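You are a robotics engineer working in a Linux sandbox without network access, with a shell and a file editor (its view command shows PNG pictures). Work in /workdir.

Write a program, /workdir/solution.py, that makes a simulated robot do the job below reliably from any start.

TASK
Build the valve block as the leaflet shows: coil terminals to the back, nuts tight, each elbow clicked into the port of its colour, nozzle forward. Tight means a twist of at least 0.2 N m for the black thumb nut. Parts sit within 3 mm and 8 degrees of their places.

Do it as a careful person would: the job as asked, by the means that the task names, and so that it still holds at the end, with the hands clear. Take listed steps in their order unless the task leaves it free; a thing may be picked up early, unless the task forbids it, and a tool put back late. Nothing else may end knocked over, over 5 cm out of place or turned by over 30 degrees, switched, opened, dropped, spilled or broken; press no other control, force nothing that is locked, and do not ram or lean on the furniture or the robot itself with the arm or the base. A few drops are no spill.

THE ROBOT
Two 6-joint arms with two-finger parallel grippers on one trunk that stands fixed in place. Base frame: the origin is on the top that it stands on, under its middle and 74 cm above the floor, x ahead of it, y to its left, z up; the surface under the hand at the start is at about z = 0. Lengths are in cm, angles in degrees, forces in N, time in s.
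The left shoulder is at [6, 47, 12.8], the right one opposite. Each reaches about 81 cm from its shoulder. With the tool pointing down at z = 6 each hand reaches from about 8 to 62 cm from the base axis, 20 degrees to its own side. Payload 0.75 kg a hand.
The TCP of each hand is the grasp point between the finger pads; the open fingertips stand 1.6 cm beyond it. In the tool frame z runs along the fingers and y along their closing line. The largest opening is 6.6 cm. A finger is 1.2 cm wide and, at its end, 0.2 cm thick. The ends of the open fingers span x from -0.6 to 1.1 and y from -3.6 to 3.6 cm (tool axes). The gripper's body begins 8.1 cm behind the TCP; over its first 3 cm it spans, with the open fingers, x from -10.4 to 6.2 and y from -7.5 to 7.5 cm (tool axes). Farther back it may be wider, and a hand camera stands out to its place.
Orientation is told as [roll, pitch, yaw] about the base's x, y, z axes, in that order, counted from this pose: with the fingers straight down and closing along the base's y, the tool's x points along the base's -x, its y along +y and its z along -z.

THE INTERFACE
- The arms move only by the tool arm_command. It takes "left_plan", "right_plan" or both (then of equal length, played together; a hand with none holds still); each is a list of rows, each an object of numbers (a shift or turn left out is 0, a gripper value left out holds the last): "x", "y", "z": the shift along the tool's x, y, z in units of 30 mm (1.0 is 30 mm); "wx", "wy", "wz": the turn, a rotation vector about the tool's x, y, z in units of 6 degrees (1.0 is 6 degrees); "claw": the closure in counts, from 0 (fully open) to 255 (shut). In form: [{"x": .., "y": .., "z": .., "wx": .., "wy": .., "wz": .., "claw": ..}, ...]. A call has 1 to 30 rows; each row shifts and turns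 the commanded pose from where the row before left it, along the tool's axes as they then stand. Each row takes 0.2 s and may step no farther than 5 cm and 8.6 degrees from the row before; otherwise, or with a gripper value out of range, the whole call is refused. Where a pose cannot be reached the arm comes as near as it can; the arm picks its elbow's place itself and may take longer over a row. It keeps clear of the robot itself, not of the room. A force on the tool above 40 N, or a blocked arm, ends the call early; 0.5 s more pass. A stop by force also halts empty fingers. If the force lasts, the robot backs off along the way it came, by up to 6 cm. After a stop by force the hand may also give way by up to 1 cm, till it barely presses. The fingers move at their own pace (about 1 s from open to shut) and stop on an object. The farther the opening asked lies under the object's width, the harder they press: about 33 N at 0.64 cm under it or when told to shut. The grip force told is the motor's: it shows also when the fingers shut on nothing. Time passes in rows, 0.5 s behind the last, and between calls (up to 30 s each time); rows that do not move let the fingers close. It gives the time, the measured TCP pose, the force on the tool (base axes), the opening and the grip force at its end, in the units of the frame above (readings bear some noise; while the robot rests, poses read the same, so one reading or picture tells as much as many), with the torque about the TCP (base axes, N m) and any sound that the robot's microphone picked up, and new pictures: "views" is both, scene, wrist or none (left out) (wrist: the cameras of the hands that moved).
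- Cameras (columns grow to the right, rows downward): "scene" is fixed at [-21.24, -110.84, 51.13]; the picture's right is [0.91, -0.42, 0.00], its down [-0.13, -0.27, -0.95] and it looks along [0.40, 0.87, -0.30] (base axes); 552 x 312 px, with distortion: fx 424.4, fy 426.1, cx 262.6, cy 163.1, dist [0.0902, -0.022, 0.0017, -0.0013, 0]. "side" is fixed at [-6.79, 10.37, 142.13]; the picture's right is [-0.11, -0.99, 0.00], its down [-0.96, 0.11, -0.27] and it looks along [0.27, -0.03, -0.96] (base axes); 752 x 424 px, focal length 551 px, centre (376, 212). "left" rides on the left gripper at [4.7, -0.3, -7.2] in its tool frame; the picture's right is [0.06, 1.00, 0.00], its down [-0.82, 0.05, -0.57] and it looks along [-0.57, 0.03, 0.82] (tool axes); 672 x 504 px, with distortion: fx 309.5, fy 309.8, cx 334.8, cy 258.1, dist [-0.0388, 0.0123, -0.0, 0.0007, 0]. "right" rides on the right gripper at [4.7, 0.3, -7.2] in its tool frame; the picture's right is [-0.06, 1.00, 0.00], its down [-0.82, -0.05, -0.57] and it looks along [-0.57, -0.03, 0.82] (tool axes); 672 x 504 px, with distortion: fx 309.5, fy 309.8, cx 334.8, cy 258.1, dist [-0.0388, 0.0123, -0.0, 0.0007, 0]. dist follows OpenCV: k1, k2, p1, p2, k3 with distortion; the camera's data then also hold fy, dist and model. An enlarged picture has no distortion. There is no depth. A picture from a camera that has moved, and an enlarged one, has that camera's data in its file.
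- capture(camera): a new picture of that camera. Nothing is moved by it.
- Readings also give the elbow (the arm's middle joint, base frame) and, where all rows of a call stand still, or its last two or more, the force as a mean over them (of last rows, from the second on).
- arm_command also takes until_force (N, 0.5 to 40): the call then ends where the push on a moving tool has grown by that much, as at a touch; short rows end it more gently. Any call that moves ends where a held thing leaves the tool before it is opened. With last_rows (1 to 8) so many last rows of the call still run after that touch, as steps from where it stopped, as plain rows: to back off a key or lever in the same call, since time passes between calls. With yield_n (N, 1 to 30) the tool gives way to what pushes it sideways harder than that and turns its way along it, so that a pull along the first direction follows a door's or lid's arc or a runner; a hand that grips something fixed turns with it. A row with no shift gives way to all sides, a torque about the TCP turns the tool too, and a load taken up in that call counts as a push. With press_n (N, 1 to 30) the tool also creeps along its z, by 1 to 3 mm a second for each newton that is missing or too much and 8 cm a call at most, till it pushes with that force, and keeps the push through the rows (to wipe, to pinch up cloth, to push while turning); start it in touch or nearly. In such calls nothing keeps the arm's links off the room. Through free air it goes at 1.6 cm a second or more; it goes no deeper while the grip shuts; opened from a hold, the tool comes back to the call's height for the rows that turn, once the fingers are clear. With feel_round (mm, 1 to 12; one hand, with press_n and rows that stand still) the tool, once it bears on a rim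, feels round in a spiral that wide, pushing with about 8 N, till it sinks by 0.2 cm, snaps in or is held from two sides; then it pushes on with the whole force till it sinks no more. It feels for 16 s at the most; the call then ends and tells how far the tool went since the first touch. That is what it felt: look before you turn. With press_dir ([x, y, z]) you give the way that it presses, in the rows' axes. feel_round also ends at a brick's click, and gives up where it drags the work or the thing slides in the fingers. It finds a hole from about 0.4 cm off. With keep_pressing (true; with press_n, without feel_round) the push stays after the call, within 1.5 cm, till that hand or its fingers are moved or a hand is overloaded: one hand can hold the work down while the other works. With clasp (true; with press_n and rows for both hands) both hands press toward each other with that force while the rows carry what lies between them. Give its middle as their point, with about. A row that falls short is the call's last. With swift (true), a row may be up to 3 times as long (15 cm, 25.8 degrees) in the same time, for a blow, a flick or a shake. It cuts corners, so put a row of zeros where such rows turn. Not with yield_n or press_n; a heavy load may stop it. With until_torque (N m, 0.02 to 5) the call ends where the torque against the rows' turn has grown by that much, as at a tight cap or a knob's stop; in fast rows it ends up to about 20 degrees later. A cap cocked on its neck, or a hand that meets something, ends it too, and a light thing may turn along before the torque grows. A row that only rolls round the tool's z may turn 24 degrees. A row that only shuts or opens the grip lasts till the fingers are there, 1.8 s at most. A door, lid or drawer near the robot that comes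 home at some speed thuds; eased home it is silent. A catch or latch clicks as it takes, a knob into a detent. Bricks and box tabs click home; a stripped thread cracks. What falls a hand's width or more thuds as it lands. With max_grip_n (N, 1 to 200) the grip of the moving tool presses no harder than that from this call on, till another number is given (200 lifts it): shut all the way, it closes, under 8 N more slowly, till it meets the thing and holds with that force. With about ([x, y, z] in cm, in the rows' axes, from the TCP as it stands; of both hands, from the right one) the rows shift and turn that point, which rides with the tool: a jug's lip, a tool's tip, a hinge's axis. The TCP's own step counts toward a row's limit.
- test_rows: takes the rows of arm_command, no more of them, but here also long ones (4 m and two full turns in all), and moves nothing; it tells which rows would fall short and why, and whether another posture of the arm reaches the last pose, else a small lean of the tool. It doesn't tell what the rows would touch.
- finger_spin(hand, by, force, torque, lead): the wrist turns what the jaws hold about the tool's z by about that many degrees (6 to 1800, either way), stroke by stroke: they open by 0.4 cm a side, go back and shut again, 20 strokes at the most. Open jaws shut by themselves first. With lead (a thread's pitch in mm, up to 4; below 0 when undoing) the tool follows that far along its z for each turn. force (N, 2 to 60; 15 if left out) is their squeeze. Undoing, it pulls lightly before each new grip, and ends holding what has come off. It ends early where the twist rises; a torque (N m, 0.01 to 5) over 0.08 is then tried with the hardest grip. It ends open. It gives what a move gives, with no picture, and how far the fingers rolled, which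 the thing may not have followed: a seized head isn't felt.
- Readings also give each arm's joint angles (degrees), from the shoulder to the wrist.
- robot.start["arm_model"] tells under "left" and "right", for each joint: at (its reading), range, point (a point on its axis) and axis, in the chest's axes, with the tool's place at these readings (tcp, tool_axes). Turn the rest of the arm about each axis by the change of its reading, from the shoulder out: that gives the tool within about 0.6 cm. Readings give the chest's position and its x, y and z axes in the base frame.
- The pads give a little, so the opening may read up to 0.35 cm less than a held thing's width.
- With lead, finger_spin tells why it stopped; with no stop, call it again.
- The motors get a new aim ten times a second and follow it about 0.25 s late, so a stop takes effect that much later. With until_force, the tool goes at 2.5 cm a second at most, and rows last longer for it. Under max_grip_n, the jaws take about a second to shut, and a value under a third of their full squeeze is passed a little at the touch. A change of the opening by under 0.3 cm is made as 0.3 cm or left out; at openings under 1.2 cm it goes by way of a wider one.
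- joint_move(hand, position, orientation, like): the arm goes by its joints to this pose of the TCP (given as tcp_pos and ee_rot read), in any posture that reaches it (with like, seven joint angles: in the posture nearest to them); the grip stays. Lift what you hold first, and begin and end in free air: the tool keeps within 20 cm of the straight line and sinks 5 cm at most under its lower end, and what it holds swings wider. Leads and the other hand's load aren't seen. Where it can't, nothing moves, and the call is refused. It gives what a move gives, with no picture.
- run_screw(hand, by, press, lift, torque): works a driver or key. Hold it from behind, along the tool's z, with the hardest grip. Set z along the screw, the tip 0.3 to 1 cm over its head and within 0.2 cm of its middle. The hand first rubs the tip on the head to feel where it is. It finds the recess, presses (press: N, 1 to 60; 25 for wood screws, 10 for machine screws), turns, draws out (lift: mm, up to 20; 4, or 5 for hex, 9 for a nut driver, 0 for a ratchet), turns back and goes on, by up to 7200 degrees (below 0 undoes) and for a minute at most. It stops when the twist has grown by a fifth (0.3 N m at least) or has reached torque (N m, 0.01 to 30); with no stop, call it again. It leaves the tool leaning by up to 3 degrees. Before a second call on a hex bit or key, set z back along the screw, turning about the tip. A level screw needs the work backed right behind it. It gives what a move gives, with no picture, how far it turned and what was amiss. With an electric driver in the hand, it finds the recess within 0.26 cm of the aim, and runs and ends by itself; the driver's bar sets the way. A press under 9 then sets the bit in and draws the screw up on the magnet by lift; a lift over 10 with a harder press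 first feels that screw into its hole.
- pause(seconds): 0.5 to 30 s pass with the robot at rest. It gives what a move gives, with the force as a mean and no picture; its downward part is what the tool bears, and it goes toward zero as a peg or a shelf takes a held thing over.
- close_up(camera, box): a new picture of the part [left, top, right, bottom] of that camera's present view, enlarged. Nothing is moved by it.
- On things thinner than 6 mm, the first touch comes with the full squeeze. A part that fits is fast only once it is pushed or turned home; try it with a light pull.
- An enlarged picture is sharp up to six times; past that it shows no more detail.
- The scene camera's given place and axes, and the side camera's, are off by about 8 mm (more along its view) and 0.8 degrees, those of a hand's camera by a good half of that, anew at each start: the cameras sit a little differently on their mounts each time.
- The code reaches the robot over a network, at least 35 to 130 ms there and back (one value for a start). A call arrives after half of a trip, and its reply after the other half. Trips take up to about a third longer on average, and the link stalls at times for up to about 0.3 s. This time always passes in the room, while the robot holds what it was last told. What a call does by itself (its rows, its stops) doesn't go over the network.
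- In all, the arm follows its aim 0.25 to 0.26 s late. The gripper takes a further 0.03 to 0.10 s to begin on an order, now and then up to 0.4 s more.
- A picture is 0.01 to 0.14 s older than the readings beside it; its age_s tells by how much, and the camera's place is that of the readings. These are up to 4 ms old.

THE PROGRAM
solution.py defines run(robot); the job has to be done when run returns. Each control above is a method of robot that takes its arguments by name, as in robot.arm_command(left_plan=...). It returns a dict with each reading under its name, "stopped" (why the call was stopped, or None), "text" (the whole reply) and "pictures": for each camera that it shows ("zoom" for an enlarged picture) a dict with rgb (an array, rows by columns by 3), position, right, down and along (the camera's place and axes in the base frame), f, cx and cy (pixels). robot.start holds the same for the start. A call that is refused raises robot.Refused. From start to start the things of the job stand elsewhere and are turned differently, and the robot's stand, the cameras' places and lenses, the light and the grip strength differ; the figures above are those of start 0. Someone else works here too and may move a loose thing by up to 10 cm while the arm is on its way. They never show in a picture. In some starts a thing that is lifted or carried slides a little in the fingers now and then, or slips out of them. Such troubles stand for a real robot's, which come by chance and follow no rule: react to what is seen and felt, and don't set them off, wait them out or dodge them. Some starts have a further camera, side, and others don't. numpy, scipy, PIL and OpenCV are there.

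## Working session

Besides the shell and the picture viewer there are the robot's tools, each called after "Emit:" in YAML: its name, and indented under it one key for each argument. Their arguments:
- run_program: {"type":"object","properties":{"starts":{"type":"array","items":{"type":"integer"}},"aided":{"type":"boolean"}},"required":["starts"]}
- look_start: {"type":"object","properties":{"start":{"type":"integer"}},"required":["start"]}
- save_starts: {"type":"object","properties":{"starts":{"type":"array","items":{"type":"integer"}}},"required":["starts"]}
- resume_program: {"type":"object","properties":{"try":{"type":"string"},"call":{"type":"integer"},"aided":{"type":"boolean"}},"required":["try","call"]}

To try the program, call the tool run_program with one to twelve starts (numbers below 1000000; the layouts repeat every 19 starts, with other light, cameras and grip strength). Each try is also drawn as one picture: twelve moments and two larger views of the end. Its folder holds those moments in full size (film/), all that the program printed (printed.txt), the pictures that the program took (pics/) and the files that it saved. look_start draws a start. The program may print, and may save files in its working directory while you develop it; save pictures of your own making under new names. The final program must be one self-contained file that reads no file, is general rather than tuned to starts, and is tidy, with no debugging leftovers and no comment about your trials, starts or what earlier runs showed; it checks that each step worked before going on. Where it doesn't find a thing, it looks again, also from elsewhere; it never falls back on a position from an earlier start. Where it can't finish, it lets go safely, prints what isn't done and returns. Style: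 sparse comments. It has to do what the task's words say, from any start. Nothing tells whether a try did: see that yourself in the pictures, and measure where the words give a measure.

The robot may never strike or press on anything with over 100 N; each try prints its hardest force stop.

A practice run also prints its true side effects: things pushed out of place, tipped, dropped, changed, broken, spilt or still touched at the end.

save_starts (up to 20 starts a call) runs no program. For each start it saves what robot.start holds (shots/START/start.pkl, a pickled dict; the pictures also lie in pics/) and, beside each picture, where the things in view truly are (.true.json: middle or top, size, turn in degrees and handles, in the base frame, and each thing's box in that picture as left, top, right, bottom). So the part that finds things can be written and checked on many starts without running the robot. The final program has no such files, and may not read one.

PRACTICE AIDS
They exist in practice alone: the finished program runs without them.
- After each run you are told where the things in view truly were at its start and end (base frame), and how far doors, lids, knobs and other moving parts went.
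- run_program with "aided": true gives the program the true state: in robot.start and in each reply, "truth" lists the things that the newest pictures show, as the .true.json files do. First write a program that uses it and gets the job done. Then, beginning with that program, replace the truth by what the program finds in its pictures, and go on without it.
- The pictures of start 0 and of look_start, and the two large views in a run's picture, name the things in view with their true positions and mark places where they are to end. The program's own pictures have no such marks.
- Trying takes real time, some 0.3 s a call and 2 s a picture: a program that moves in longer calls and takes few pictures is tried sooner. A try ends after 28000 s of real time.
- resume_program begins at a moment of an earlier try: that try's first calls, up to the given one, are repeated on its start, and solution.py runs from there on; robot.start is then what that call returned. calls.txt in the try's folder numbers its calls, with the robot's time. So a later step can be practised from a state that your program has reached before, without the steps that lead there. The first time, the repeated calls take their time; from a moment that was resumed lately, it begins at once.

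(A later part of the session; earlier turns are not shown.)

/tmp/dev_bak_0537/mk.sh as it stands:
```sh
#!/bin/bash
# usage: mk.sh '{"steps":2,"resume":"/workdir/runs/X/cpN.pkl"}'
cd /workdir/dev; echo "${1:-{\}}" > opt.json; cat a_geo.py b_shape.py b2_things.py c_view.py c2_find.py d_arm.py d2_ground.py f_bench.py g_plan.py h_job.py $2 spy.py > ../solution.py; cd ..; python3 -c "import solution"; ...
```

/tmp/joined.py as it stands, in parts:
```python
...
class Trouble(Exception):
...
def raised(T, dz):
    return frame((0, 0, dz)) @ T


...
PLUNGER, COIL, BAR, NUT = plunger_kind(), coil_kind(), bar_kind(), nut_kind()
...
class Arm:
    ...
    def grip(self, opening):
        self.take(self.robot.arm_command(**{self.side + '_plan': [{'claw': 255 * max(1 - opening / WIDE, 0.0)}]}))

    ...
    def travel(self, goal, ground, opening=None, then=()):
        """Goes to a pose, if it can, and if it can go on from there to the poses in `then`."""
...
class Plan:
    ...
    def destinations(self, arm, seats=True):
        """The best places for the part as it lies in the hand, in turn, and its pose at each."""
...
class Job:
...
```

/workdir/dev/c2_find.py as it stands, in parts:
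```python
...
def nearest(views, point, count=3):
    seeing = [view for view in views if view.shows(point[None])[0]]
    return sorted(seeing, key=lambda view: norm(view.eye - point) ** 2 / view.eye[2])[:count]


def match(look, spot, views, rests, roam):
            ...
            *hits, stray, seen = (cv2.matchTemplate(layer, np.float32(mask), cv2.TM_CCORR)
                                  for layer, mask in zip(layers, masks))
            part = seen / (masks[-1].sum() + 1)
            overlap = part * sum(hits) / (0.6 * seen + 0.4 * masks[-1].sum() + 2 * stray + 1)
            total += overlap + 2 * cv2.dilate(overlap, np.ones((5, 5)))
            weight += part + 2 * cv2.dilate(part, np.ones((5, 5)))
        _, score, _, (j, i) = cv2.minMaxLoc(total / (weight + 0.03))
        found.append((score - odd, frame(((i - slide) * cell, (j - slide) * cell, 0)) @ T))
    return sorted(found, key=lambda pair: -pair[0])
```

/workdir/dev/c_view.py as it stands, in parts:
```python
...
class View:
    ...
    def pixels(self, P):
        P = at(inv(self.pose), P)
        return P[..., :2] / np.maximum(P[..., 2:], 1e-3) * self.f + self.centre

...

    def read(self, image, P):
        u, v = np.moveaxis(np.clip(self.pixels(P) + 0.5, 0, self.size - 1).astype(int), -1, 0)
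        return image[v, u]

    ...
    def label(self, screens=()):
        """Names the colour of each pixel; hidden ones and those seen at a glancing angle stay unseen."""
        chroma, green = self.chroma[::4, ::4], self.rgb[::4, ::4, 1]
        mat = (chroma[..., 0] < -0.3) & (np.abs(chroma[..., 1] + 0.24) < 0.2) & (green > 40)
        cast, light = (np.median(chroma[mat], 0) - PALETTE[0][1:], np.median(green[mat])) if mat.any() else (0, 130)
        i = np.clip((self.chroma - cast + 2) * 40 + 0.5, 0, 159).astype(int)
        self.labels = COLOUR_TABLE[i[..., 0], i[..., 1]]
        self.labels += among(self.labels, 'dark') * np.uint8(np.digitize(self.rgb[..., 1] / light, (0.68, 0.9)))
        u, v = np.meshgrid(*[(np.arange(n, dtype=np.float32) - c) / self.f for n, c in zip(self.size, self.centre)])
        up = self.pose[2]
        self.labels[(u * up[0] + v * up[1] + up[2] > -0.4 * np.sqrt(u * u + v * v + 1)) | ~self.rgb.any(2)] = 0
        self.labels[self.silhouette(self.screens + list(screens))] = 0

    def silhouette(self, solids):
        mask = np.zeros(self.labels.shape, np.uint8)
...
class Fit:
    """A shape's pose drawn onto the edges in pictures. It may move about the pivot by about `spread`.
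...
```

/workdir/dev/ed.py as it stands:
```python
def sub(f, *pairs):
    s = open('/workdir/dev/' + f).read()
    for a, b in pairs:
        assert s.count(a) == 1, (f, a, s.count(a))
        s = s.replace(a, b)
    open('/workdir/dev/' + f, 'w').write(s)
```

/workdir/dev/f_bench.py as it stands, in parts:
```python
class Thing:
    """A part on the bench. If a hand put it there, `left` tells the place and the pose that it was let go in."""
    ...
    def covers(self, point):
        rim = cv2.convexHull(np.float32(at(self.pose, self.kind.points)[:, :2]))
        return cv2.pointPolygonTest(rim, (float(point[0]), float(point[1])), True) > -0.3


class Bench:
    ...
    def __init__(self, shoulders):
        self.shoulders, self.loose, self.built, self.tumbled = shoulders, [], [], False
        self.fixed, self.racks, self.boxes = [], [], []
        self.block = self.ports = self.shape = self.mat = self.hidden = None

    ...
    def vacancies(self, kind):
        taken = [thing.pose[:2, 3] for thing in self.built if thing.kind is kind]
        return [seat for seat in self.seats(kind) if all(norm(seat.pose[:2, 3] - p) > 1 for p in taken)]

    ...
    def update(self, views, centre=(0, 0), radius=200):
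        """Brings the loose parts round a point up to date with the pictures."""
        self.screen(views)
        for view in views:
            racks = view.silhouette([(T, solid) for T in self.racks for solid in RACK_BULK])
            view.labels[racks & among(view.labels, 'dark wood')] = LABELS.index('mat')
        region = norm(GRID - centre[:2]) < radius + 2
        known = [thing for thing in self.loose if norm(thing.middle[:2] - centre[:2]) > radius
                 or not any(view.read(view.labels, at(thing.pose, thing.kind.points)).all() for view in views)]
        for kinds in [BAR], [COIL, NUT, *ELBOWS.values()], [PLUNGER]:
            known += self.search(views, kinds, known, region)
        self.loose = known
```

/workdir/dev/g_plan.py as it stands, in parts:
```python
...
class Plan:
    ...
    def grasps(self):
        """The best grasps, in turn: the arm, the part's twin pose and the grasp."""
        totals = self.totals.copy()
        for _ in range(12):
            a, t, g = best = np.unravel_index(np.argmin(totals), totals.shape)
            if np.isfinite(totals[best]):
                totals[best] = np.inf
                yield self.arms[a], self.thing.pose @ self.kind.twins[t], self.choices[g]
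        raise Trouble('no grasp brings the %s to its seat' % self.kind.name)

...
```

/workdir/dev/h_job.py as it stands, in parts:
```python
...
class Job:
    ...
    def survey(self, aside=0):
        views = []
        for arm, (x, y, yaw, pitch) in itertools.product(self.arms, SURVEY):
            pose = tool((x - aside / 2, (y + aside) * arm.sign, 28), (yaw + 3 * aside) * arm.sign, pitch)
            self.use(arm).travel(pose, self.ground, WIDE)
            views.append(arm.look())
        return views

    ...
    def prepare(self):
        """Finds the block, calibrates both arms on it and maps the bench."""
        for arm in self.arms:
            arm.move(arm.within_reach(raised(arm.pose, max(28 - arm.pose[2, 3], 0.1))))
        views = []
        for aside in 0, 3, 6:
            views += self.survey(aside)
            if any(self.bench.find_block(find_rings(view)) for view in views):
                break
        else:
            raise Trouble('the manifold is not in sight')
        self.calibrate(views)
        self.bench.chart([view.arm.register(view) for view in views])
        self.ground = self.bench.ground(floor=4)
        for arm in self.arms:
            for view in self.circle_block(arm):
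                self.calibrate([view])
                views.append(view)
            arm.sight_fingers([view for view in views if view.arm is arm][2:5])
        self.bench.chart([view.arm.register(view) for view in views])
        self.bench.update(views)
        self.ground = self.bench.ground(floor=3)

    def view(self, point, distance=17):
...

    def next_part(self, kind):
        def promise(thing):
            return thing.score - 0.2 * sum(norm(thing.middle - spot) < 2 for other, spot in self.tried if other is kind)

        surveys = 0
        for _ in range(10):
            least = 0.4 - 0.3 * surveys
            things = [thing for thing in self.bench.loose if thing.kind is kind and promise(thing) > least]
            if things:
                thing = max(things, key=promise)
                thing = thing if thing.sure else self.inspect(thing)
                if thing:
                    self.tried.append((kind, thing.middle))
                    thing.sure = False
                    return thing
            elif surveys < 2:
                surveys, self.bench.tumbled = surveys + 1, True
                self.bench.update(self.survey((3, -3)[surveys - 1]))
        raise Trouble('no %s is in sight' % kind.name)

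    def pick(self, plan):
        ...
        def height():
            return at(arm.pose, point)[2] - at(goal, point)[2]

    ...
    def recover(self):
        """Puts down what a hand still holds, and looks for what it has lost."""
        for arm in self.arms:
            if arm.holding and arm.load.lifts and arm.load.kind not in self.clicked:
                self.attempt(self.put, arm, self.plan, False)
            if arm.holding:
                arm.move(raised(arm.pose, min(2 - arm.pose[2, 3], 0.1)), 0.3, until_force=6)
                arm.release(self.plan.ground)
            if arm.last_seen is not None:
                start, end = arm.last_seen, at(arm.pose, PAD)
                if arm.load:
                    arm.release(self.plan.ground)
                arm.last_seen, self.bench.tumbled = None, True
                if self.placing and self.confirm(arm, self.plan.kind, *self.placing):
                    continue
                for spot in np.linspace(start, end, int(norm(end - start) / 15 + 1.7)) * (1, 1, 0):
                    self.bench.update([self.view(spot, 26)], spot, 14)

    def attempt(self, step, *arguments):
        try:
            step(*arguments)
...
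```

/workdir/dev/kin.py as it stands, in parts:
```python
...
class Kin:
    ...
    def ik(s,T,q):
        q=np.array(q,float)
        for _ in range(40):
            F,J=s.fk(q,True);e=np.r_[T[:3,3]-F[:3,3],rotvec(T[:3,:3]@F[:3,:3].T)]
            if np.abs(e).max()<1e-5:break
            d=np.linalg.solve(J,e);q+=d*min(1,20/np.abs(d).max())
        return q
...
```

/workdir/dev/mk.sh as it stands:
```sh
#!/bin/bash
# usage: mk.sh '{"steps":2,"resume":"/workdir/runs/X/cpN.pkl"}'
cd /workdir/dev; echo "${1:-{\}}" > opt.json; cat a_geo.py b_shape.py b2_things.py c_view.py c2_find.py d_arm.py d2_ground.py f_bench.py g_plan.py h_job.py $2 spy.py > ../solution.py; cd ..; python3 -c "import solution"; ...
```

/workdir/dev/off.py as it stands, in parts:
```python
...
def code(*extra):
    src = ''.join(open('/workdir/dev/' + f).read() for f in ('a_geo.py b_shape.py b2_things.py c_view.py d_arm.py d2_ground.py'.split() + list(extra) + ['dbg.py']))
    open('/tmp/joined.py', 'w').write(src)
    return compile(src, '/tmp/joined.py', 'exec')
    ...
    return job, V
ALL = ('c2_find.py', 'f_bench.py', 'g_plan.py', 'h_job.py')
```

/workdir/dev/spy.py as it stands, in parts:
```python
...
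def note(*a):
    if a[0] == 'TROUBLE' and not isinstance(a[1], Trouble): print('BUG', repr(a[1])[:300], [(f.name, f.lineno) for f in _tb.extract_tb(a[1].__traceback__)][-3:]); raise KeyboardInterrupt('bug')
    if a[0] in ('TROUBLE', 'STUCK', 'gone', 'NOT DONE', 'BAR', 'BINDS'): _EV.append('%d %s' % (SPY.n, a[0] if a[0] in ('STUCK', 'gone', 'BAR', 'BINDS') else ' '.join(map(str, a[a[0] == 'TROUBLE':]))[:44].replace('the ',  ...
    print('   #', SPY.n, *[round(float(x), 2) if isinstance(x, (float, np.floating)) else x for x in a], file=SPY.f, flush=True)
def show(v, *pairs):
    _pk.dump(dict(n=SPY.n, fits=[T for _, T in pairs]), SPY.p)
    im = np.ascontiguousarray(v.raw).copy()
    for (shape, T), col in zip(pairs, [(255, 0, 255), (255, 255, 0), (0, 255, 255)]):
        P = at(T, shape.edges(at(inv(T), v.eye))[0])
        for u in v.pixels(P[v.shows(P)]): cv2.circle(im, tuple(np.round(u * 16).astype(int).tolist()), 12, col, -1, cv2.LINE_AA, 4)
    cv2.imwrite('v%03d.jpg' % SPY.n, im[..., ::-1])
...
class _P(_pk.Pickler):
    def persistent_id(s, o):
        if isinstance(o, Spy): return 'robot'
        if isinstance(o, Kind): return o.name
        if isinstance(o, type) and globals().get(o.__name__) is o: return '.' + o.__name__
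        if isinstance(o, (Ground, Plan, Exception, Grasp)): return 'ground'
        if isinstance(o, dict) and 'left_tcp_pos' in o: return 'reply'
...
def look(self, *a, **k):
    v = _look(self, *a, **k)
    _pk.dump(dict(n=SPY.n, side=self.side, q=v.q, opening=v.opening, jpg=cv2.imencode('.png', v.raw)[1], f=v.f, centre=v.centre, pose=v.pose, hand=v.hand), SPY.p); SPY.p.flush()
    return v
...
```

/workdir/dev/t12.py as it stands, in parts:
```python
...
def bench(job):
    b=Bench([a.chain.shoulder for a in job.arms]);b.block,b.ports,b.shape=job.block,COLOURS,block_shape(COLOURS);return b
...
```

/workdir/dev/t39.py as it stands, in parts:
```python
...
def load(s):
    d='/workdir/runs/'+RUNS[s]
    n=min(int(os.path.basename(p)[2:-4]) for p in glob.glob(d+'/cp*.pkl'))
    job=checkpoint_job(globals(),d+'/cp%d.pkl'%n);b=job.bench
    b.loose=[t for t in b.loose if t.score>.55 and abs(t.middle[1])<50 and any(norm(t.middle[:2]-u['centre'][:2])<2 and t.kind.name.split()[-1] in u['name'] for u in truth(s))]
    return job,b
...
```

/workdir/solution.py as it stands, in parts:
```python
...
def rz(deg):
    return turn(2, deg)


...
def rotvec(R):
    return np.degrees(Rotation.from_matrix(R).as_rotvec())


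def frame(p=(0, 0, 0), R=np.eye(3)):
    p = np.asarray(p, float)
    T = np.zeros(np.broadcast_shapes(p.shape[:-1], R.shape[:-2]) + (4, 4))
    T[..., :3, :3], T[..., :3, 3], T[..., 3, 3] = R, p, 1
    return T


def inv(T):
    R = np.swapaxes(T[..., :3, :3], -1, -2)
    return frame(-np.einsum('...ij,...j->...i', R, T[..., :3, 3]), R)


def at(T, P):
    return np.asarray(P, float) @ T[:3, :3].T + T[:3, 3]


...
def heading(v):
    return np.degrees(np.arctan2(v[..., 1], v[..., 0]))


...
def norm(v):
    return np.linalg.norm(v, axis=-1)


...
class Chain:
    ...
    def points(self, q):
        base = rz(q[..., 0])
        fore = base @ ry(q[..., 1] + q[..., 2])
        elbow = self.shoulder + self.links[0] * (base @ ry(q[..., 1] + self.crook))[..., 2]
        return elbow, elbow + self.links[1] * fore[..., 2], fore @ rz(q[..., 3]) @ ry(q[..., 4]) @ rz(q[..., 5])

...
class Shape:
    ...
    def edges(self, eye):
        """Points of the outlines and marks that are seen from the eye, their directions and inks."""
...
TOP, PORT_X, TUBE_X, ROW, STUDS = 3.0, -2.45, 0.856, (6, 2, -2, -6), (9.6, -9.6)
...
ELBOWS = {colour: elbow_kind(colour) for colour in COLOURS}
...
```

Emit:
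run_program:
  starts: [102]
  aided: true

```text
start 102: the program ran to its end; ended at 216 s after 489 calls; force stops 0; side effects: none; picture: runs/053_start102/film.png
truly, at the start (base frame, cm): valve plunger middle [43.6, 8.8, 1.4], turned -122.0 degrees; valve coil middle [42.9, -1.4, 1.4], turned -153.0 degrees; valve plunger middle [21.8, 25.5, 1.4], turned -55.0 degrees; valve coil middle [28.3, 20.1, 1.4], turned -168.0 degrees; valve plunger middle [22.5, 12.9, 1.4], turned -66.0 degrees; valve coil middle [12.6, 8.8, 1.4], turned -46.0 degrees; valve plunger middle [23.1, 7.6, 1.4], turned -22.0 degrees; valve coil middle [18.9, 34.1, 1.4], turned 19.0 degrees; clamp bar middle [19.0, -3.3, 0.5], turned -93.0 degrees; red hose elbow middle [10.9, -29.0, 0.8], turned -144.0 degrees; yellow hose elbow middle [28.8, -36.7, 0.8], turned 16.0 degrees; green hose elbow middle [43.8, -35.9, 0.8], turned 144.0 degrees; blue hose elbow middle [25.2, -19.0, 0.8], turned -113.0 degrees; black thumb nut middle [32.7, -17.8, 0.8], turned -169.0 degrees; black thumb nut middle [24.1, -5.4, 0.8], turned 104.0 degrees; air manifold middle [31.4, 0.0, 4.6], turned -90.0 degrees
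truly, at the end (base frame, cm): valve plunger middle [43.6, 8.8, 1.4], turned -122.0 degrees; valve coil middle [42.9, -1.4, 1.4], turned -153.0 degrees; valve plunger middle [21.8, 25.5, 1.4], turned -55.0 degrees; valve coil middle [28.3, 20.1, 1.4], turned -168.0 degrees; valve plunger middle [22.5, 12.9, 1.4], turned -66.0 degrees; valve coil middle [12.6, 8.8, 1.4], turned -46.0 degrees; valve plunger middle [23.1, 7.6, 1.4], turned -22.0 degrees; valve coil middle [18.9, 34.1, 1.4], turned 19.0 degrees; clamp bar middle [19.0, -3.3, 0.5], turned -93.0 degrees; red hose elbow middle [10.9, -29.0, 0.8], turned -144.0 degrees; yellow hose elbow middle [28.8, -36.7, 0.8], turned 16.0 degrees; green hose elbow middle [43.8, -35.9, 0.8], turned 144.0 degrees; blue hose elbow middle [25.2, -19.0, 0.8], turned -113.0 degrees; black thumb nut middle [32.7, -17.8, 0.8], turned -169.0 degrees; black thumb nut middle [24.1, -5.4, 0.8], turned 104.0 degrees; air fitting middle [48.2, 52.2, 1.2], turned -94.0 degrees
2 nut [-4.0, -15.0] none 0; 2 nut [-6.0, -11.0] none 0; 4 nut [-0.0, -8.0] refused 2; 6 bar [3.0, 12.0] none 0; 8 nut [0.0, -33.0] refused 12; 8 nut [-6.0, -25.0] none 0; 14 coil [-1.0, 10.0] none 0; 14 coil [-3.0, 22.0] none 0; 14 coil [-1.0, 15.0] none 0; 15 plunger [-4.0, 15.0] none 0; 15 plunger [-0.0, 9.0] ok 27; 17 coil [16.0, 34.0] ok 15; 18 bar [4.0, -13.0] none 0; 18 coil [1.0, 8.0] none 0; 18 coil [-4.0, 15.0] none 0; 18 coil [-1.0, 10.0] none 0; 18 coil [-5.0, 14.0] none 0; 1659 426
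```

```bash
cd /workdir/dev; cp bak/solution_051.py ../solution.py; mkdir -p bak2; cp [a-h]*_*.py spy.py bak2/; cat > /tmp/e.py <<'E'
from ed import sub
open('c2_find.py').read()
sub('c2_find.py', ("""    return sorted(found, key=lambda pair: -pair[0])
""", '''    return sorted(found, key=lambda pair: -pair[0])


def edge_maps(view):
    """For eight directions: how clearly an edge runs that way near each pixel."""
    logs = np.log(view.rgb + 15)
    slopes = np.stack([cv2.Sobel(logs, -1, *order, scale=1 / 8) for order in ((1, 0), (0, 1))], -1)
    slope = np.take_along_axis(slopes, norm(slopes).argmax(2)[..., None, None], 2)[:, :, 0]
    strength, angle = np.clip(norm(slope) / 0.04 - 0.2, 0, 1), np.radians(heading(slope))
    maps = [cv2.dilate(np.float32(strength * np.sin(angle - k * np.pi / 8) ** 8), np.ones((3, 3))) for k in range(8)]
    return cv2.GaussianBlur(np.dstack(maps), (0, 0), 1)


def match_edges(kind, spots, views):
    """The poses on these spots, best first, in which the part's outline fits the pictures."""
    maps, centre, found = [edge_maps(view) for view in views], spots.mean(0), []
    poses = [frame(R=rz(yaw)) @ rest for look in kind.looks for rest, _ in look.rests for yaw in look.turns]
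    if kind in ELBOWS.values():
        poses += list(frame((0, 0, -kind.points[:, 2].min()), rz(np.arange(0, 360, 15))))
    for T in poses:
        total = count = 0
        for view, image in zip(views, maps):
            P, D, _ = kind.shape.edges(at(inv(T), view.eye - centre))
            P, ahead = (at(T, X[::len(P) // 60 + 1]) for X in (P, P + 0.01 * D))
            way = np.int32(np.round(heading(view.pixels(centre + ahead) - view.pixels(centre + P)) / 22.5)) % 8
            seen = view.read(view.labels, spots[:, None] + P) > 0
            total += (view.read(image, spots[:, None] + P, way) * seen).mean(1)
            count += seen.mean(1)
        score = total / (count + 0.5)
        found.append((score.max(), frame(spots[score.argmax()]) @ T))
    return [pose for _, pose in sorted(found, key=lambda pair: -pair[0])]
'''))
sub('c_view.py', ("def read(self, image, P):", "def read(self, image, P, *layer):"), ("        return image[v, u]", "        return image[(v, u, *layer)]"),
    ("        self.labels[self.silhouette(self.screens + list(screens))] = 0\n", "        self.labels[self.silhouette(self.screens + list(screens))] = 0\n        self.labels[[0, -1]] = self.labels[:, [0, -1]] = 0\n"))
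sub('f_bench.py', ("self.fixed, self.racks, self.boxes = [], [], []", "self.fixed, self.racks, self.boxes, self.first_views = [], [], [], []"),
 ("""        self.loose = known
""", '''        self.loose = known

    def find_strays(self, views, kind):
        """Notes parts that lie on the block or against it: outlines that the first pictures did not show."""
        for view in views:
            view.screens += [(self.block, solid) for solid in self.shape.solids]
            view.screens += [(thing.pose, solid) for thing in self.built for solid in thing.kind.shape.solids]
            view.label()
        ground, found = self.ground(), []
        for y in -10, 0, 10:
            spots = at(self.block, np.mgrid[-7:7:0.2, y - 5:y + 5:0.2, :1].reshape(3, -1).T)
            spots[:, 2] = ground.height(0, spots)
            for pose in match_edges(kind, spots, views)[:8]:
                fit = Fit(views, kind.shape, pose, [0.3, 0.3, 0.3, 8, 8, 8], 0.3)
                old = Fit(nearest(self.first_views, pose[:3, 3]) or views, kind.shape, fit.pose, [0.1] * 3 + [1] * 3, 0.15)
                found.append(((fit.score - old.score) * fit.count / (fit.count + 100), fit.pose))
        for score, pose in sorted(found, key=lambda pair: -pair[0]):
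            thing = Thing(kind, pose, 1 + score)
            if score > 0.33 and not any(other.covers(thing.middle) for other in self.loose):
                note('stray', kind.name, score, at(inv(self.block), thing.middle), rotvec(pose[:3, :3]))
                thing.sure = True
                self.loose.append(thing)
'''))
sub('g_plan.py', ("for _ in range(12):", "for _ in range(40):"))
sub('h_job.py', ("""        self.bench.update(views)
""", """        self.bench.update(views)
        self.bench.first_views = nearest(views, self.bench.block[:3, 3], 12)
"""),
("    def next_part(self, kind):", '''    def search_block(self, kind):
        self.bench.find_strays([self.view(at(self.bench.block, (-1, y, TOP)), 20) for y in (-6, 0, 6)], kind)

    def next_part(self, kind):'''),
("""                self.bench.update(self.survey((3, -3)[surveys - 1]))
""", """                self.bench.update(self.survey((3, -3)[surveys - 1]))
                self.search_block(kind)
"""),
("'no %s is in sight' % kind.name", "'the %s is out of sight or out of reach' % kind.name"),
("""                    self.bench.update([self.view(spot, 26)], spot, 14)
""", """                    self.bench.update([self.view(spot, 26)], spot, 14)
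                if sum(thing.kind is arm.part for thing in self.bench.loose) < len(self.bench.vacancies(arm.part)):
                    self.search_block(arm.part)
"""))
sub('spy.py', ("(Ground, Plan, Exception, Grasp)", "(Ground, Plan, Exception, Grasp, View)"))
E
PYTHONPATH=. python3 /tmp/e.py; grep -n "note('stray'" -B3 f_bench.py | head; awk 'length>120{print FILENAME": "FNR}' [a-h]*_*.py; grep -n "def recover" -A28 h_job.py
```

```text
174-        for score, pose in sorted(found, key=lambda pair: -pair[0]):
175-            thing = Thing(kind, pose, 1 + score)
176-            if score > 0.33 and not any(other.covers(thing.middle) for other in self.loose):
177:                note('stray', kind.name, score, at(inv(self.block), thing.middle), rotvec(pose[:3, :3]))
e_data.py: 29
e_data.py: 34
e_data.py: 47
e_data.py: 60
e_data.py: 67
e_data.py: 74
e_probe.py: 8
e_probe.py: 19
e_probe.py: 22
f_bench.py: 172
h_job.py: 113
h_job.py: 153
h_job.py: 295
h_job.py: 342
434:    def recover(self):
435-        """Puts down what a hand still holds, and looks for what it has lost."""
436-        for arm in self.arms:
437-            if arm.holding and arm.load.lifts and arm.load.kind not in self.clicked:
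438-                self.attempt(self.put, arm, self.plan, False)
439-            if arm.holding:
440-                arm.move(raised(arm.pose, min(2 - arm.pose[2, 3], 0.1)), 0.3, until_force=6)
441-                arm.release(self.plan.ground)
442-            if arm.last_seen is not None:
443-                start, end = arm.last_seen, at(arm.pose, PAD)
444-                if arm.load:
445-                    arm.release(self.plan.ground)
446-                arm.last_seen, self.bench.tumbled = None, True
447-                if self.placing and self.confirm(arm, self.plan.kind, *self.placing):
448-                    continue
449-                for spot in np.linspace(start, end, int(norm(end - start) / 15 + 1.7)) * (1, 1, 0):
450-                    self.bench.update([self.view(spot, 26)], spot, 14)
451-                if sum(thing.kind is arm.part for thing in self.bench.loose) < len(self.bench.vacancies(arm.part)):
452-                    self.search_block(arm.part)
453-
454-    def attempt(self, step, *arguments):
455-        try:
456-            step(*arguments)
457-        except Exception as trouble:
458-            note('TROUBLE', trouble)
459-            self.trouble = trouble
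460-            return False
461-        return True
462-
```

```bash
cd /workdir/dev; cat > /tmp/e.py <<'E'
from ed import sub
sub('f_bench.py', ("""                old = Fit(nearest(self.first_views, pose[:3, 3]) or views, kind.shape, fit.pose, [0.1] * 3 + [1] * 3, 0.15)
""", """                before = nearest(self.first_views, pose[:3, 3]) or views
                old = Fit(before, kind.shape, fit.pose, [0.1, 0.1, 0.1, 1, 1, 1], 0.15)
"""))
E
PYTHONPATH=. python3 /tmp/e.py; cat > x11.py <<'E'

_put0 = Job.put
_rng = np.random.default_rng()
_drop = {PLUNGER: _rng.integers(1, 5), COIL: _rng.integers(1, 8), BAR: _rng.integers(1, 3), NUT: _rng.integers(1, 6)}
_drop.update({k: _rng.integers(1, 4) for k in ELBOWS.values()})
_count = {}
def _put(self, arm, plan, seats=True):
    kind = plan.kind
    place, pose = next(plan.destinations(arm, seats))
    if place.final: _count[kind] = _count.get(kind, 0) + 1
    if not place.final or _count[kind] != _drop[kind] or kind in ELBOWS.values() and _count[kind] > 1:
        return _put0(self, arm, plan, seats)
    back = (plan.thing.middle - pose[:3, 3]) * (1, 1, 0)
    back *= _rng.uniform(0.5, 5) / (norm(back) + 1e-6)
    hover = raised(frame(back) @ pose, place.depth + 1.5)
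    z = self.ground.height(2, at(hover, kind.points)).max() + 1 - at(hover, kind.points)[:, 2].min()
    arm.travel(raised(hover, max(z, 0)) @ arm.load.hand, self.ground)
    arm.grip(arm.load.width + 1.5)
    arm.grip(0)
    note('DROPPED', kind.name, at(inv(self.bench.block), hover[:3, 3]))
    for t in self.robot.capture(camera=arm.side)['truth']:
        p = at(inv(self.bench.block), t['centre'])
        if kind.name.split()[-1] in t['name'] and kind.name.split()[0] in t['name'] and abs(p[0]) < 14 and abs(p[1]) < 22 and all(norm(np.array(t['centre']) - b.middle) > 0.9 for b in self.bench.built + self.bench.loose):
            note('LANDED', kind.name, p, 'tilt', t['tilt'], 'yaw', t['yaw'])
    raise Trouble('drop %s' % kind.name)
Job.put = _put
E
./mk.sh '{}' x11.py
```

```text
(no output)
```

Emit:
run_program:
  starts: [41,42,43,44,45,46,47,48]
  aided: true

```text
start 41: the program ran to its end; ended at 1660 s after 793 calls; force stops 0; side effects: none; picture: runs/054_start41/film.png
truly, at the start (base frame, cm): valve plunger middle [42.4, 28.8, 1.4], turned -81.0 degrees; valve coil middle [49.4, 19.6, 1.4], turned -127.0 degrees; valve plunger middle [53.3, 41.0, 1.4], turned -23.0 degrees; valve coil middle [38.6, 34.8, 1.4], turned -4.0 degrees; valve plunger middle [31.3, 29.0, 1.4], turned 172.0 degrees; valve coil middle [38.1, 27.2, 1.4], turned 130.0 degrees; valve plunger middle [17.5, 18.5, 1.4], turned -102.0 degrees; valve coil middle [27.9, 36.9, 1.4], turned -19.0 degrees; clamp bar middle [27.4, 13.6, 0.5], turned -108.0 degrees; red hose elbow middle [43.6, -34.1, 0.8], turned 86.0 degrees; yellow hose elbow middle [30.8, -19.8, 0.8], turned 28.0 degrees; green hose elbow middle [53.1, -20.9, 0.8], turned -142.0 degrees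; blue hose elbow middle [39.2, -11.6, 0.8], turned -59.0 degrees; black thumb nut middle [23.6, -2.1, 0.8], turned -142.0 degrees; black thumb nut middle [38.6, -19.1, 0.8], turned -71.0 degrees; air manifold middle [41.4, 10.0, 4.6], turned -90.0 degrees
truly, at the end (base frame, cm): valve plunger middle [41.9, 12.0, 4.4], turned -93.0 degrees; valve coil middle [49.4, 19.6, 1.4], turned -127.0 degrees; valve plunger middle [42.9, 7.0, 4.4], turned -29.0 degrees; valve coil middle [38.6, 34.8, 1.4], turned -4.0 degrees; valve plunger middle [42.0, 8.0, 4.4], turned -173.0 degrees; valve coil middle [38.1, 27.2, 1.4], turned 130.0 degrees; valve plunger middle [41.9, 16.0, 4.4], turned -70.0 degrees; valve coil middle [27.9, 36.9, 1.4], turned -19.0 degrees; clamp bar middle [27.4, 13.6, 0.5], turned -108.0 degrees; red hose elbow middle [43.6, -34.1, 0.8], turned 86.0 degrees; yellow hose elbow middle [30.8, -19.8, 0.8], turned 28.0 degrees; green hose elbow middle [53.1, -20.9, 0.8], turned -142.0 degrees; blue hose elbow middle [39.2, -11.6, 0.8], turned -59.0 degrees; black thumb nut middle [23.6, -2.1, 0.8], turned -142.0 degrees; black thumb nut middle [38.6, -19.1, 0.8], turned -71.0 degrees; air manifold middle [41.4, 10.0, 4.6], turned -90.0 degrees
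Not done: fitting the plunger (3 of 4 done), fitting the coil (0 of 4 done), fitting the bar (0 of 1 done), fitting the nut (0 of 2 done), tightening the nut (0 of 2 done), fitting the red elbow (0 of 1 done), fitting the yellow elbow (0 of 1 done), fitting the green elbow (0 of 1 done), fitting the blue elbow (0 of 1 done). Reason: gave up on the plunger: no grasp brings the plunger to its seat.
793 calls; 21 events: 189 drop plunger; 207 no grasp brings plunger to its seat; 211 no grasp brings plunger to its seat; 214 gone; 220 gone; 791 NOT DONE gave up on plunger: no grasp br

start 42: the program ran to its end; ended at 3197 s after 1454 calls; force stops 0; side effects: none; picture: runs/054_start42/film.png
truly, at the start (base frame, cm): valve plunger middle [34.8, 9.8, 1.4], turned 83.0 degrees; valve coil middle [26.6, 23.6, 1.4], turned 97.0 degrees; valve plunger middle [11.6, 32.5, 1.4], turned -173.0 degrees; valve coil middle [19.6, 34.2, 1.4], turned -79.0 degrees; valve plunger middle [27.2, 31.8, 1.4], turned 16.0 degrees; valve coil middle [7.9, 22.6, 1.4], turned -115.0 degrees; valve plunger middle [17.7, 17.5, 1.4], turned -168.0 degrees; valve coil middle [24.6, 41.2, 1.4], turned 16.0 degrees; clamp bar middle [10.3, 4.2, 0.5], turned -99.0 degrees; red hose elbow middle [25.0, -18.5, 0.8], turned -144.0 degrees; yellow hose elbow middle [38.8, -18.5, 0.8], turned 179.0 degrees; green hose elbow middle [44.4, -33.2, 0.8], turned -85.0 degrees; blue hose elbow middle [12.0, -21.6, 0.8], turned -47.0 degrees; black thumb nut middle [4.9, -15.0, 0.8], turned -147.0 degrees; black thumb nut middle [20.5, -12.3, 0.8], turned -59.0 degrees; air manifold middle [26.4, 5.0, 4.6], turned -90.0 degrees
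truly, at the end (base frame, cm): valve plunger middle [26.9, -1.0, 4.4], turned 78.0 degrees; valve coil middle [27.1, 7.0, 4.4], turned -90.0 degrees; valve plunger middle [26.9, 7.0, 4.4], turned -124.0 degrees; valve coil middle [27.1, -1.0, 4.4], turned -90.0 degrees; valve plunger middle [26.9, 3.0, 4.4], turned 32.0 degrees; valve coil middle [27.1, 11.0, 4.4], turned -90.0 degrees; valve plunger middle [26.9, 11.0, 4.4], turned -122.0 degrees; valve coil middle [27.1, 3.0, 4.4], turned -91.0 degrees; clamp bar middle [26.9, 5.0, 6.2], turned -90.0 degrees; red hose elbow middle [22.8, 11.0, 3.3], turned -90.0 degrees; yellow hose elbow middle [22.8, 7.0, 3.3], turned -90.0 degrees; green hose elbow middle [22.8, 3.0, 3.3], turned -90.0 degrees; blue hose elbow middle [18.6, -2.1, 1.7], turned -100.0 degrees; black thumb nut middle [26.9, 14.6, 7.4], turned -25.0 degrees; black thumb nut middle [26.9, -4.6, 7.5], turned -82.0 degrees; hex bolt middle [46.5, -46.7, 0.9], turned -89.0 degrees
Not done: fitting the blue elbow (0 of 1 done). Reason: gave up on the blue elbow: the blue elbow is out of sight or out of reach.
1454 calls; 12 events: 161 drop plunger; 917 drop blue elbow; 932 no grasp brings blue elbow to its seat; 936 no grasp brings blue elbow to its seat; 993 no grasp brings blue elbow to its seat; 1452 NOT DONE gave up on blue elbow: blue

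start 43: the program ran to its end; ended at 2653 s after 1090 calls; force stops 0; side effects: none; picture: runs/054_start43/film.png
truly, at the start (base frame, cm): valve plunger middle [39.8, 38.0, 1.4], turned 118.0 degrees; valve coil middle [17.7, 13.8, 1.4], turned 175.0 degrees; valve plunger middle [33.0, 18.8, 1.4], turned 83.0 degrees; valve coil middle [23.0, 20.9, 1.4], turned -107.0 degrees; valve plunger middle [44.3, 31.6, 1.4], turned 67.0 degrees; valve coil middle [13.0, 22.7, 1.4], turned -112.0 degrees; valve plunger middle [26.6, 26.7, 1.4], turned -78.0 degrees; valve coil middle [19.7, 35.5, 1.4], turned -82.0 degrees; clamp bar middle [35.2, 5.3, 0.5], turned -86.0 degrees; red hose elbow middle [38.7, -36.3, 0.8], turned 170.0 degrees; yellow hose elbow middle [42.9, -22.6, 0.8], turned 72.0 degrees; green hose elbow middle [32.5, -12.1, 1.0], turned 90.0 degrees; blue hose elbow middle [28.4, -25.8, 0.8], turned -34.0 degrees; black thumb nut middle [9.6, -1.7, 0.8], turned 81.0 degrees; black thumb nut middle [13.2, -19.8, 0.8], turned 85.0 degrees; leaflet middle [50.2, 4.3, 13.3], turned -88.0 degrees
truly, at the end (base frame, cm): valve plunger middle [26.9, 11.0, 4.4], turned 117.0 degrees; valve coil middle [17.7, 13.8, 1.4], turned 175.0 degrees; valve plunger middle [26.9, 7.0, 4.4], turned 111.0 degrees; valve coil middle [23.0, 20.9, 1.4], turned -107.0 degrees; valve plunger middle [34.5, 6.0, 1.4], turned -92.0 degrees; valve coil middle [13.0, 22.7, 1.4], turned -112.0 degrees; valve plunger middle [26.9, 3.0, 4.4], turned -56.0 degrees; valve coil middle [19.7, 35.5, 1.4], turned -82.0 degrees; clamp bar middle [35.2, 5.3, 0.5], turned -86.0 degrees; red hose elbow middle [38.7, -36.3, 0.8], turned 170.0 degrees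; yellow hose elbow middle [42.9, -22.6, 0.8], turned 72.0 degrees; green hose elbow middle [32.5, -12.1, 1.0], turned 90.0 degrees; blue hose elbow middle [28.4, -25.8, 0.8], turned -34.0 degrees; black thumb nut middle [9.6, -1.7, 0.8], turned 81.0 degrees; black thumb nut middle [13.2, -19.8, 0.8], turned 85.0 degrees; hex bolt middle [46.5, -46.7, 0.9], turned -89.0 degrees
Not done: fitting the plunger (3 of 4 done), fitting the coil (0 of 4 done), fitting the bar (0 of 1 done), fitting the nut (0 of 2 done), tightening the nut (0 of 2 done), fitting the red elbow (0 of 1 done), fitting the yellow elbow (0 of 1 done), fitting the green elbow (0 of 1 done), fitting the blue elbow (0 of 1 done). Reason: gave up on the plunger: the plunger is out of sight or out of reach.
1090 calls; 37 events: 164 drop plunger; 207 no grasp brings plunger to its seat; 211 no grasp brings plunger to its seat; 265 gone; 274 no grasp brings plunger to its seat; 1088 NOT DONE gave up on plunger: plunger

start 44: the program did not end by itself; ended at 295 s after 215 calls; force stops 0; side effects: none; picture: runs/054_start44/film.png
truly, at the start (base frame, cm): valve plunger middle [17.5, 12.4, 1.4], turned -20.0 degrees; valve coil middle [14.1, 22.3, 1.4], turned 161.0 degrees; valve plunger middle [25.6, 40.1, 1.4], turned 142.0 degrees; valve coil middle [20.0, 36.4, 1.4], turned -105.0 degrees; valve plunger middle [34.4, -0.7, 1.4], turned -117.0 degrees; valve coil middle [5.7, 23.6, 1.4], turned -149.0 degrees; valve plunger middle [37.2, 18.3, 1.4], turned 13.0 degrees; valve coil middle [10.5, 33.5, 1.4], turned 5.0 degrees; clamp bar middle [10.8, 6.5, 0.5], turned 88.0 degrees; red hose elbow middle [46.7, -15.4, 0.8], turned 74.0 degrees; yellow hose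 elbow middle [39.0, -13.5, 0.8], turned 139.0 degrees; green hose elbow middle [28.6, -21.7, 0.8], turned -50.0 degrees; blue hose elbow middle [37.0, 7.3, 0.8], turned 55.0 degrees; black thumb nut middle [17.8, -2.3, 0.8], turned 51.0 degrees; black thumb nut middle [38.8, -27.1, 0.8], turned 104.0 degrees; parts bin middle [50.0, -45.0, 4.3], turned -88.0 degrees
truly, at the end (base frame, cm): valve plunger middle [26.9, 16.0, 4.4], turned 33.0 degrees; valve coil middle [14.1, 22.3, 1.4], turned 161.0 degrees; valve plunger middle [26.9, 8.0, 4.4], turned 147.0 degrees; valve coil middle [20.0, 36.4, 1.4], turned -105.0 degrees; valve plunger middle [32.5, 12.6, 0.5], turned 145.0 degrees; valve coil middle [5.7, 23.6, 1.4], turned -149.0 degrees; valve plunger middle [26.8, 12.0, 4.4], turned 148.0 degrees; valve coil middle [10.5, 33.5, 1.4], turned 5.0 degrees; clamp bar middle [10.8, 6.5, 0.5], turned 88.0 degrees; red hose elbow middle [46.7, -15.4, 0.8], turned 74.0 degrees; yellow hose elbow middle [39.0, -13.5, 0.8], turned 139.0 degrees; green hose elbow middle [28.6, -21.7, 0.8], turned -50.0 degrees; blue hose elbow middle [37.0, 7.3, 0.8], turned 55.0 degrees; black thumb nut middle [17.8, -2.3, 0.8], turned 51.0 degrees; black thumb nut middle [38.8, -27.1, 0.8], turned 104.0 degrees; air manifold middle [26.3, 10.0, 4.6], turned -90.0 degrees

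start 45: the program ran to its end; ended at 3321 s after 1528 calls; force stops 0; side effects: none; picture: runs/054_start45/film.png
truly, at the start (base frame, cm): valve plunger middle [43.6, 8.8, 1.4], turned -122.0 degrees; valve coil middle [42.9, -1.4, 1.4], turned -153.0 degrees; valve plunger middle [21.8, 25.5, 1.4], turned -55.0 degrees; valve coil middle [28.3, 20.1, 1.4], turned -168.0 degrees; valve plunger middle [22.5, 12.9, 1.4], turned -66.0 degrees; valve coil middle [12.6, 8.8, 1.4], turned -46.0 degrees; valve plunger middle [23.1, 7.6, 1.4], turned -22.0 degrees; valve coil middle [18.9, 34.1, 1.4], turned 19.0 degrees; clamp bar middle [19.0, -3.3, 0.5], turned -93.0 degrees; red hose elbow middle [10.9, -29.0, 0.8], turned -144.0 degrees; yellow hose elbow middle [28.8, -36.7, 0.8], turned 16.0 degrees; green hose elbow middle [43.8, -35.9, 0.8], turned 144.0 degrees; blue hose elbow middle [25.2, -19.0, 0.8], turned -113.0 degrees; black thumb nut middle [32.7, -17.8, 0.8], turned -169.0 degrees; black thumb nut middle [24.1, -5.4, 0.8], turned 104.0 degrees; air manifold middle [31.4, 0.0, 4.6], turned -90.0 degrees
truly, at the end (base frame, cm): valve plunger middle [31.9, -2.0, 4.4], turned 54.0 degrees; valve coil middle [32.2, -2.1, 4.4], turned -90.0 degrees; valve plunger middle [31.9, 1.9, 4.4], turned 2.0 degrees; valve coil middle [32.2, 6.0, 4.4], turned -91.0 degrees; valve plunger middle [31.9, 5.9, 4.4], turned -12.0 degrees; valve coil middle [32.2, -6.0, 4.4], turned -91.0 degrees; valve plunger middle [31.9, -6.1, 4.4], turned -14.0 degrees; valve coil middle [32.2, 2.0, 4.4], turned -90.0 degrees; clamp bar middle [28.3, -0.4, 3.5], turned -88.0 degrees; red hose elbow middle [10.9, -29.0, 0.8], turned -144.0 degrees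; yellow hose elbow middle [28.8, -36.7, 0.8], turned 16.0 degrees; green hose elbow middle [43.8, -35.9, 0.8], turned 144.0 degrees; blue hose elbow middle [25.2, -19.0, 0.8], turned -113.0 degrees; black thumb nut middle [32.7, -17.8, 0.8], turned -169.0 degrees; black thumb nut middle [24.1, -5.4, 0.8], turned 104.0 degrees; hex bolt middle [51.5, -51.7, 0.9], turned -89.0 degrees
Not done: fitting the bar (0 of 1 done), fitting the nut (0 of 2 done), tightening the nut (0 of 2 done), fitting the red elbow (0 of 1 done), fitting the yellow elbow (0 of 1 done), fitting the green elbow (0 of 1 done), fitting the blue elbow (0 of 1 done). Reason: gave up on the bar: the bar is out of sight or out of reach.
1528 calls; 23 events: 103 drop plunger; 198 no grasp brings plunger to its seat; 203 gone; 210 no grasp brings plunger to its seat; 214 no grasp brings plunger to its seat; 1526 NOT DONE gave up on bar: bar is out

start 46: the program ran to its end; ended at 2228 s after 1003 calls; force stops 0; side effects: none; picture: runs/054_start46/film.png
truly, at the start (base frame, cm): valve plunger middle [12.4, 23.7, 1.4], turned -88.0 degrees; valve coil middle [27.0, 12.6, 1.4], turned 178.0 degrees; valve plunger middle [14.6, 13.4, 1.4], turned 50.0 degrees; valve coil middle [24.0, 20.6, 1.4], turned -109.0 degrees; valve plunger middle [17.9, 24.8, 1.4], turned 51.0 degrees; valve coil middle [8.3, 15.5, 1.4], turned 151.0 degrees; valve plunger middle [35.9, 0.4, 1.4], turned 41.0 degrees; valve coil middle [19.8, 30.2, 1.4], turned 6.0 degrees; clamp bar middle [11.9, -0.7, 0.5], turned -102.0 degrees; red hose elbow middle [28.3, -23.6, 0.8], turned 141.0 degrees; yellow hose elbow middle [39.7, -34.5, 0.8], turned -81.0 degrees; green hose elbow middle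 [19.0, -4.9, 0.8], turned -54.0 degrees; blue hose elbow middle [34.1, -18.0, 0.8], turned -160.0 degrees; black thumb nut middle [23.4, -36.3, 0.8], turned -58.0 degrees; black thumb nut middle [-2.0, -28.5, 0.8], turned -147.0 degrees; air manifold middle [26.3, -5.0, 4.6], turned -90.0 degrees
truly, at the end (base frame, cm): valve plunger middle [26.9, -7.0, 4.4], turned 79.0 degrees; valve coil middle [27.1, -7.0, 4.4], turned -90.0 degrees; valve plunger middle [26.9, -3.0, 4.4], turned 59.0 degrees; valve coil middle [27.2, -3.0, 4.4], turned -90.0 degrees; valve plunger middle [26.9, 1.0, 4.4], turned 101.0 degrees; valve coil middle [27.2, -11.0, 4.4], turned -91.0 degrees; valve plunger middle [26.9, -11.1, 4.4], turned -106.0 degrees; valve coil middle [27.2, 0.9, 4.4], turned -90.0 degrees; clamp bar middle [26.9, -5.1, 6.3], turned -90.0 degrees; red hose elbow middle [28.3, -23.6, 0.8], turned 141.0 degrees; yellow hose elbow middle [39.7, -34.5, 0.8], turned -81.0 degrees; green hose elbow middle [19.0, -4.9, 0.8], turned -54.0 degrees; blue hose elbow middle [34.1, -18.0, 0.8], turned -160.0 degrees; black thumb nut middle [26.9, -14.7, 7.6], turned 126.0 degrees; black thumb nut middle [26.9, 4.6, 7.4], turned -24.0 degrees; parts bin middle [50.0, 50.0, 4.3], turned -92.0 degrees
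Not done: tightening the nut (1 of 2 done), fitting the red elbow (0 of 1 done), fitting the yellow elbow (0 of 1 done), fitting the green elbow (0 of 1 done), fitting the blue elbow (0 of 1 done). Reason: the nut does not get tight.
1003 calls; 10 events: 129 drop plunger; 418 drop bar; 469 STUCK; 516 drop nut; 732 nut does not get tight; 1000 NOT DONE nut does not get tight

start 47: the program ran to its end; ended at 2402 s after 1190 calls; force stops 0; side effects: none; picture: runs/054_start47/film.png
truly, at the start (base frame, cm): valve plunger middle [2.3, 20.7, 1.4], turned 7.0 degrees; valve coil middle [26.8, 10.9, 1.4], turned -29.0 degrees; valve plunger middle [9.1, 16.0, 1.4], turned 90.0 degrees; valve coil middle [36.4, 25.6, 1.4], turned 123.0 degrees; valve plunger middle [17.0, -7.6, 1.4], turned 126.0 degrees; valve coil middle [14.6, 17.4, 1.4], turned 71.0 degrees; valve plunger middle [6.1, -4.8, 1.4], turned 133.0 degrees; valve coil middle [23.4, 20.0, 1.4], turned 61.0 degrees; clamp bar middle [12.8, 0.6, 0.5], turned -88.0 degrees; red hose elbow middle [22.2, -47.1, 0.8], turned -86.0 degrees; yellow hose elbow middle [36.6, -16.1, 0.8], turned -39.0 degrees; green hose elbow middle [21.3, -22.1, 0.8], turned -21.0 degrees; blue hose elbow middle [48.5, -38.3, 0.8], turned 162.0 degrees; black thumb nut middle [20.8, -39.5, 0.8], turned 97.0 degrees; black thumb nut middle [6.5, -11.5, 0.8], turned -88.0 degrees; leaflet middle [51.2, -1.4, 13.3], turned -89.0 degrees
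truly, at the end (base frame, cm): valve plunger middle [26.9, -3.0, 4.4], turned 56.0 degrees; valve coil middle [27.1, -3.0, 4.4], turned -90.0 degrees; valve plunger middle [26.9, 1.0, 4.4], turned 79.0 degrees; valve coil middle [27.2, 1.0, 4.4], turned -90.0 degrees; valve coil middle [27.1, -11.0, 4.4], turned -90.0 degrees; valve coil middle [27.1, -7.0, 4.4], turned -90.0 degrees; clamp bar middle [26.9, -5.0, 6.2], turned -90.0 degrees; red hose elbow middle [22.8, 1.0, 3.3], turned -91.0 degrees; yellow hose elbow middle [22.8, -3.0, 3.3], turned -90.0 degrees; green hose elbow middle [22.8, -7.0, 3.3], turned -90.0 degrees; blue hose elbow middle [22.8, -11.0, 3.3], turned -90.0 degrees; black thumb nut middle [26.9, 4.6, 7.4], turned -167.0 degrees; black thumb nut middle [26.9, -14.6, 7.5], turned -46.0 degrees; air fitting middle [43.2, 47.2, 1.2], turned -94.0 degrees; parts bin middle [50.0, 50.0, 4.3], turned -92.0 degrees; hex bolt middle [46.5, -56.7, 0.9], turned -89.0 degrees
The valve block is built.
1190 calls; 14 events: 165 drop plunger; 182 no grasp brings plunger to its seat; 185 gone; 227 gone; 233 gone; 1020 green elbow is not where it was put

start 48: the program ran to its end; ended at 2268 s after 1051 calls; force stops 0; side effects: none; picture: runs/054_start48/film.png
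truly, at the start (base frame, cm): valve plunger middle [32.3, 33.2, 1.4], turned 101.0 degrees; valve coil middle [31.7, 15.4, 1.4], turned -104.0 degrees; valve plunger middle [12.2, 21.3, 1.4], turned 122.0 degrees; valve coil middle [26.5, 21.1, 1.4], turned -59.0 degrees; valve plunger middle [40.9, -4.7, 1.4], turned 154.0 degrees; valve coil middle [16.0, 14.4, 1.4], turned -80.0 degrees; valve plunger middle [26.1, 35.9, 1.4], turned -141.0 degrees; valve coil middle [5.5, 25.4, 1.4], turned -103.0 degrees; clamp bar middle [15.5, -0.4, 0.5], turned -68.0 degrees; red hose elbow middle [45.2, -19.7, 0.8], turned -100.0 degrees; yellow hose elbow middle [13.1, -15.9, 0.8], turned 1.0 degrees; green hose elbow middle [29.5, -27.0, 0.8], turned -73.0 degrees; blue hose elbow middle [47.0, -37.4, 0.8], turned -89.0 degrees; black thumb nut middle [29.8, -16.5, 0.8], turned -163.0 degrees; black thumb nut middle [14.2, -30.9, 0.8], turned 45.0 degrees; air manifold middle [31.4, 0.0, 4.6], turned -90.0 degrees
truly, at the end (base frame, cm): valve plunger middle [31.9, 2.0, 4.4], turned 101.0 degrees; valve coil middle [32.1, -2.0, 4.4], turned -93.0 degrees; valve plunger middle [31.9, -2.0, 4.4], turned -13.0 degrees; valve coil middle [32.1, 2.0, 4.4], turned -91.0 degrees; valve coil middle [32.1, 6.0, 4.4], turned -90.0 degrees; valve plunger middle [31.9, 6.0, 4.4], turned -118.0 degrees; valve coil middle [32.1, -6.0, 4.4], turned -90.0 degrees; clamp bar middle [31.8, 0.0, 6.2], turned -90.0 degrees; red hose elbow middle [27.8, 6.0, 3.3], turned -90.0 degrees; yellow hose elbow middle [27.8, 2.0, 3.3], turned -90.0 degrees; green hose elbow middle [27.8, -2.0, 3.3], turned -90.0 degrees; blue hose elbow middle [27.8, -6.0, 3.3], turned -91.0 degrees; black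 thumb nut middle [31.9, 9.6, 7.4], turned 4.0 degrees; black thumb nut middle [31.9, -9.6, 7.5], turned -5.0 degrees; hex bolt middle [51.5, -51.7, 0.9], turned -89.0 degrees; parts bin middle [55.0, 55.0, 4.3], turned -92.0 degrees
The valve block is built.
1051 calls; 5 events: 103 drop plunger; 213 no grasp brings plunger to its seat; 217 no grasp brings plunger to its seat; 423 drop coil; 525 drop bar
```

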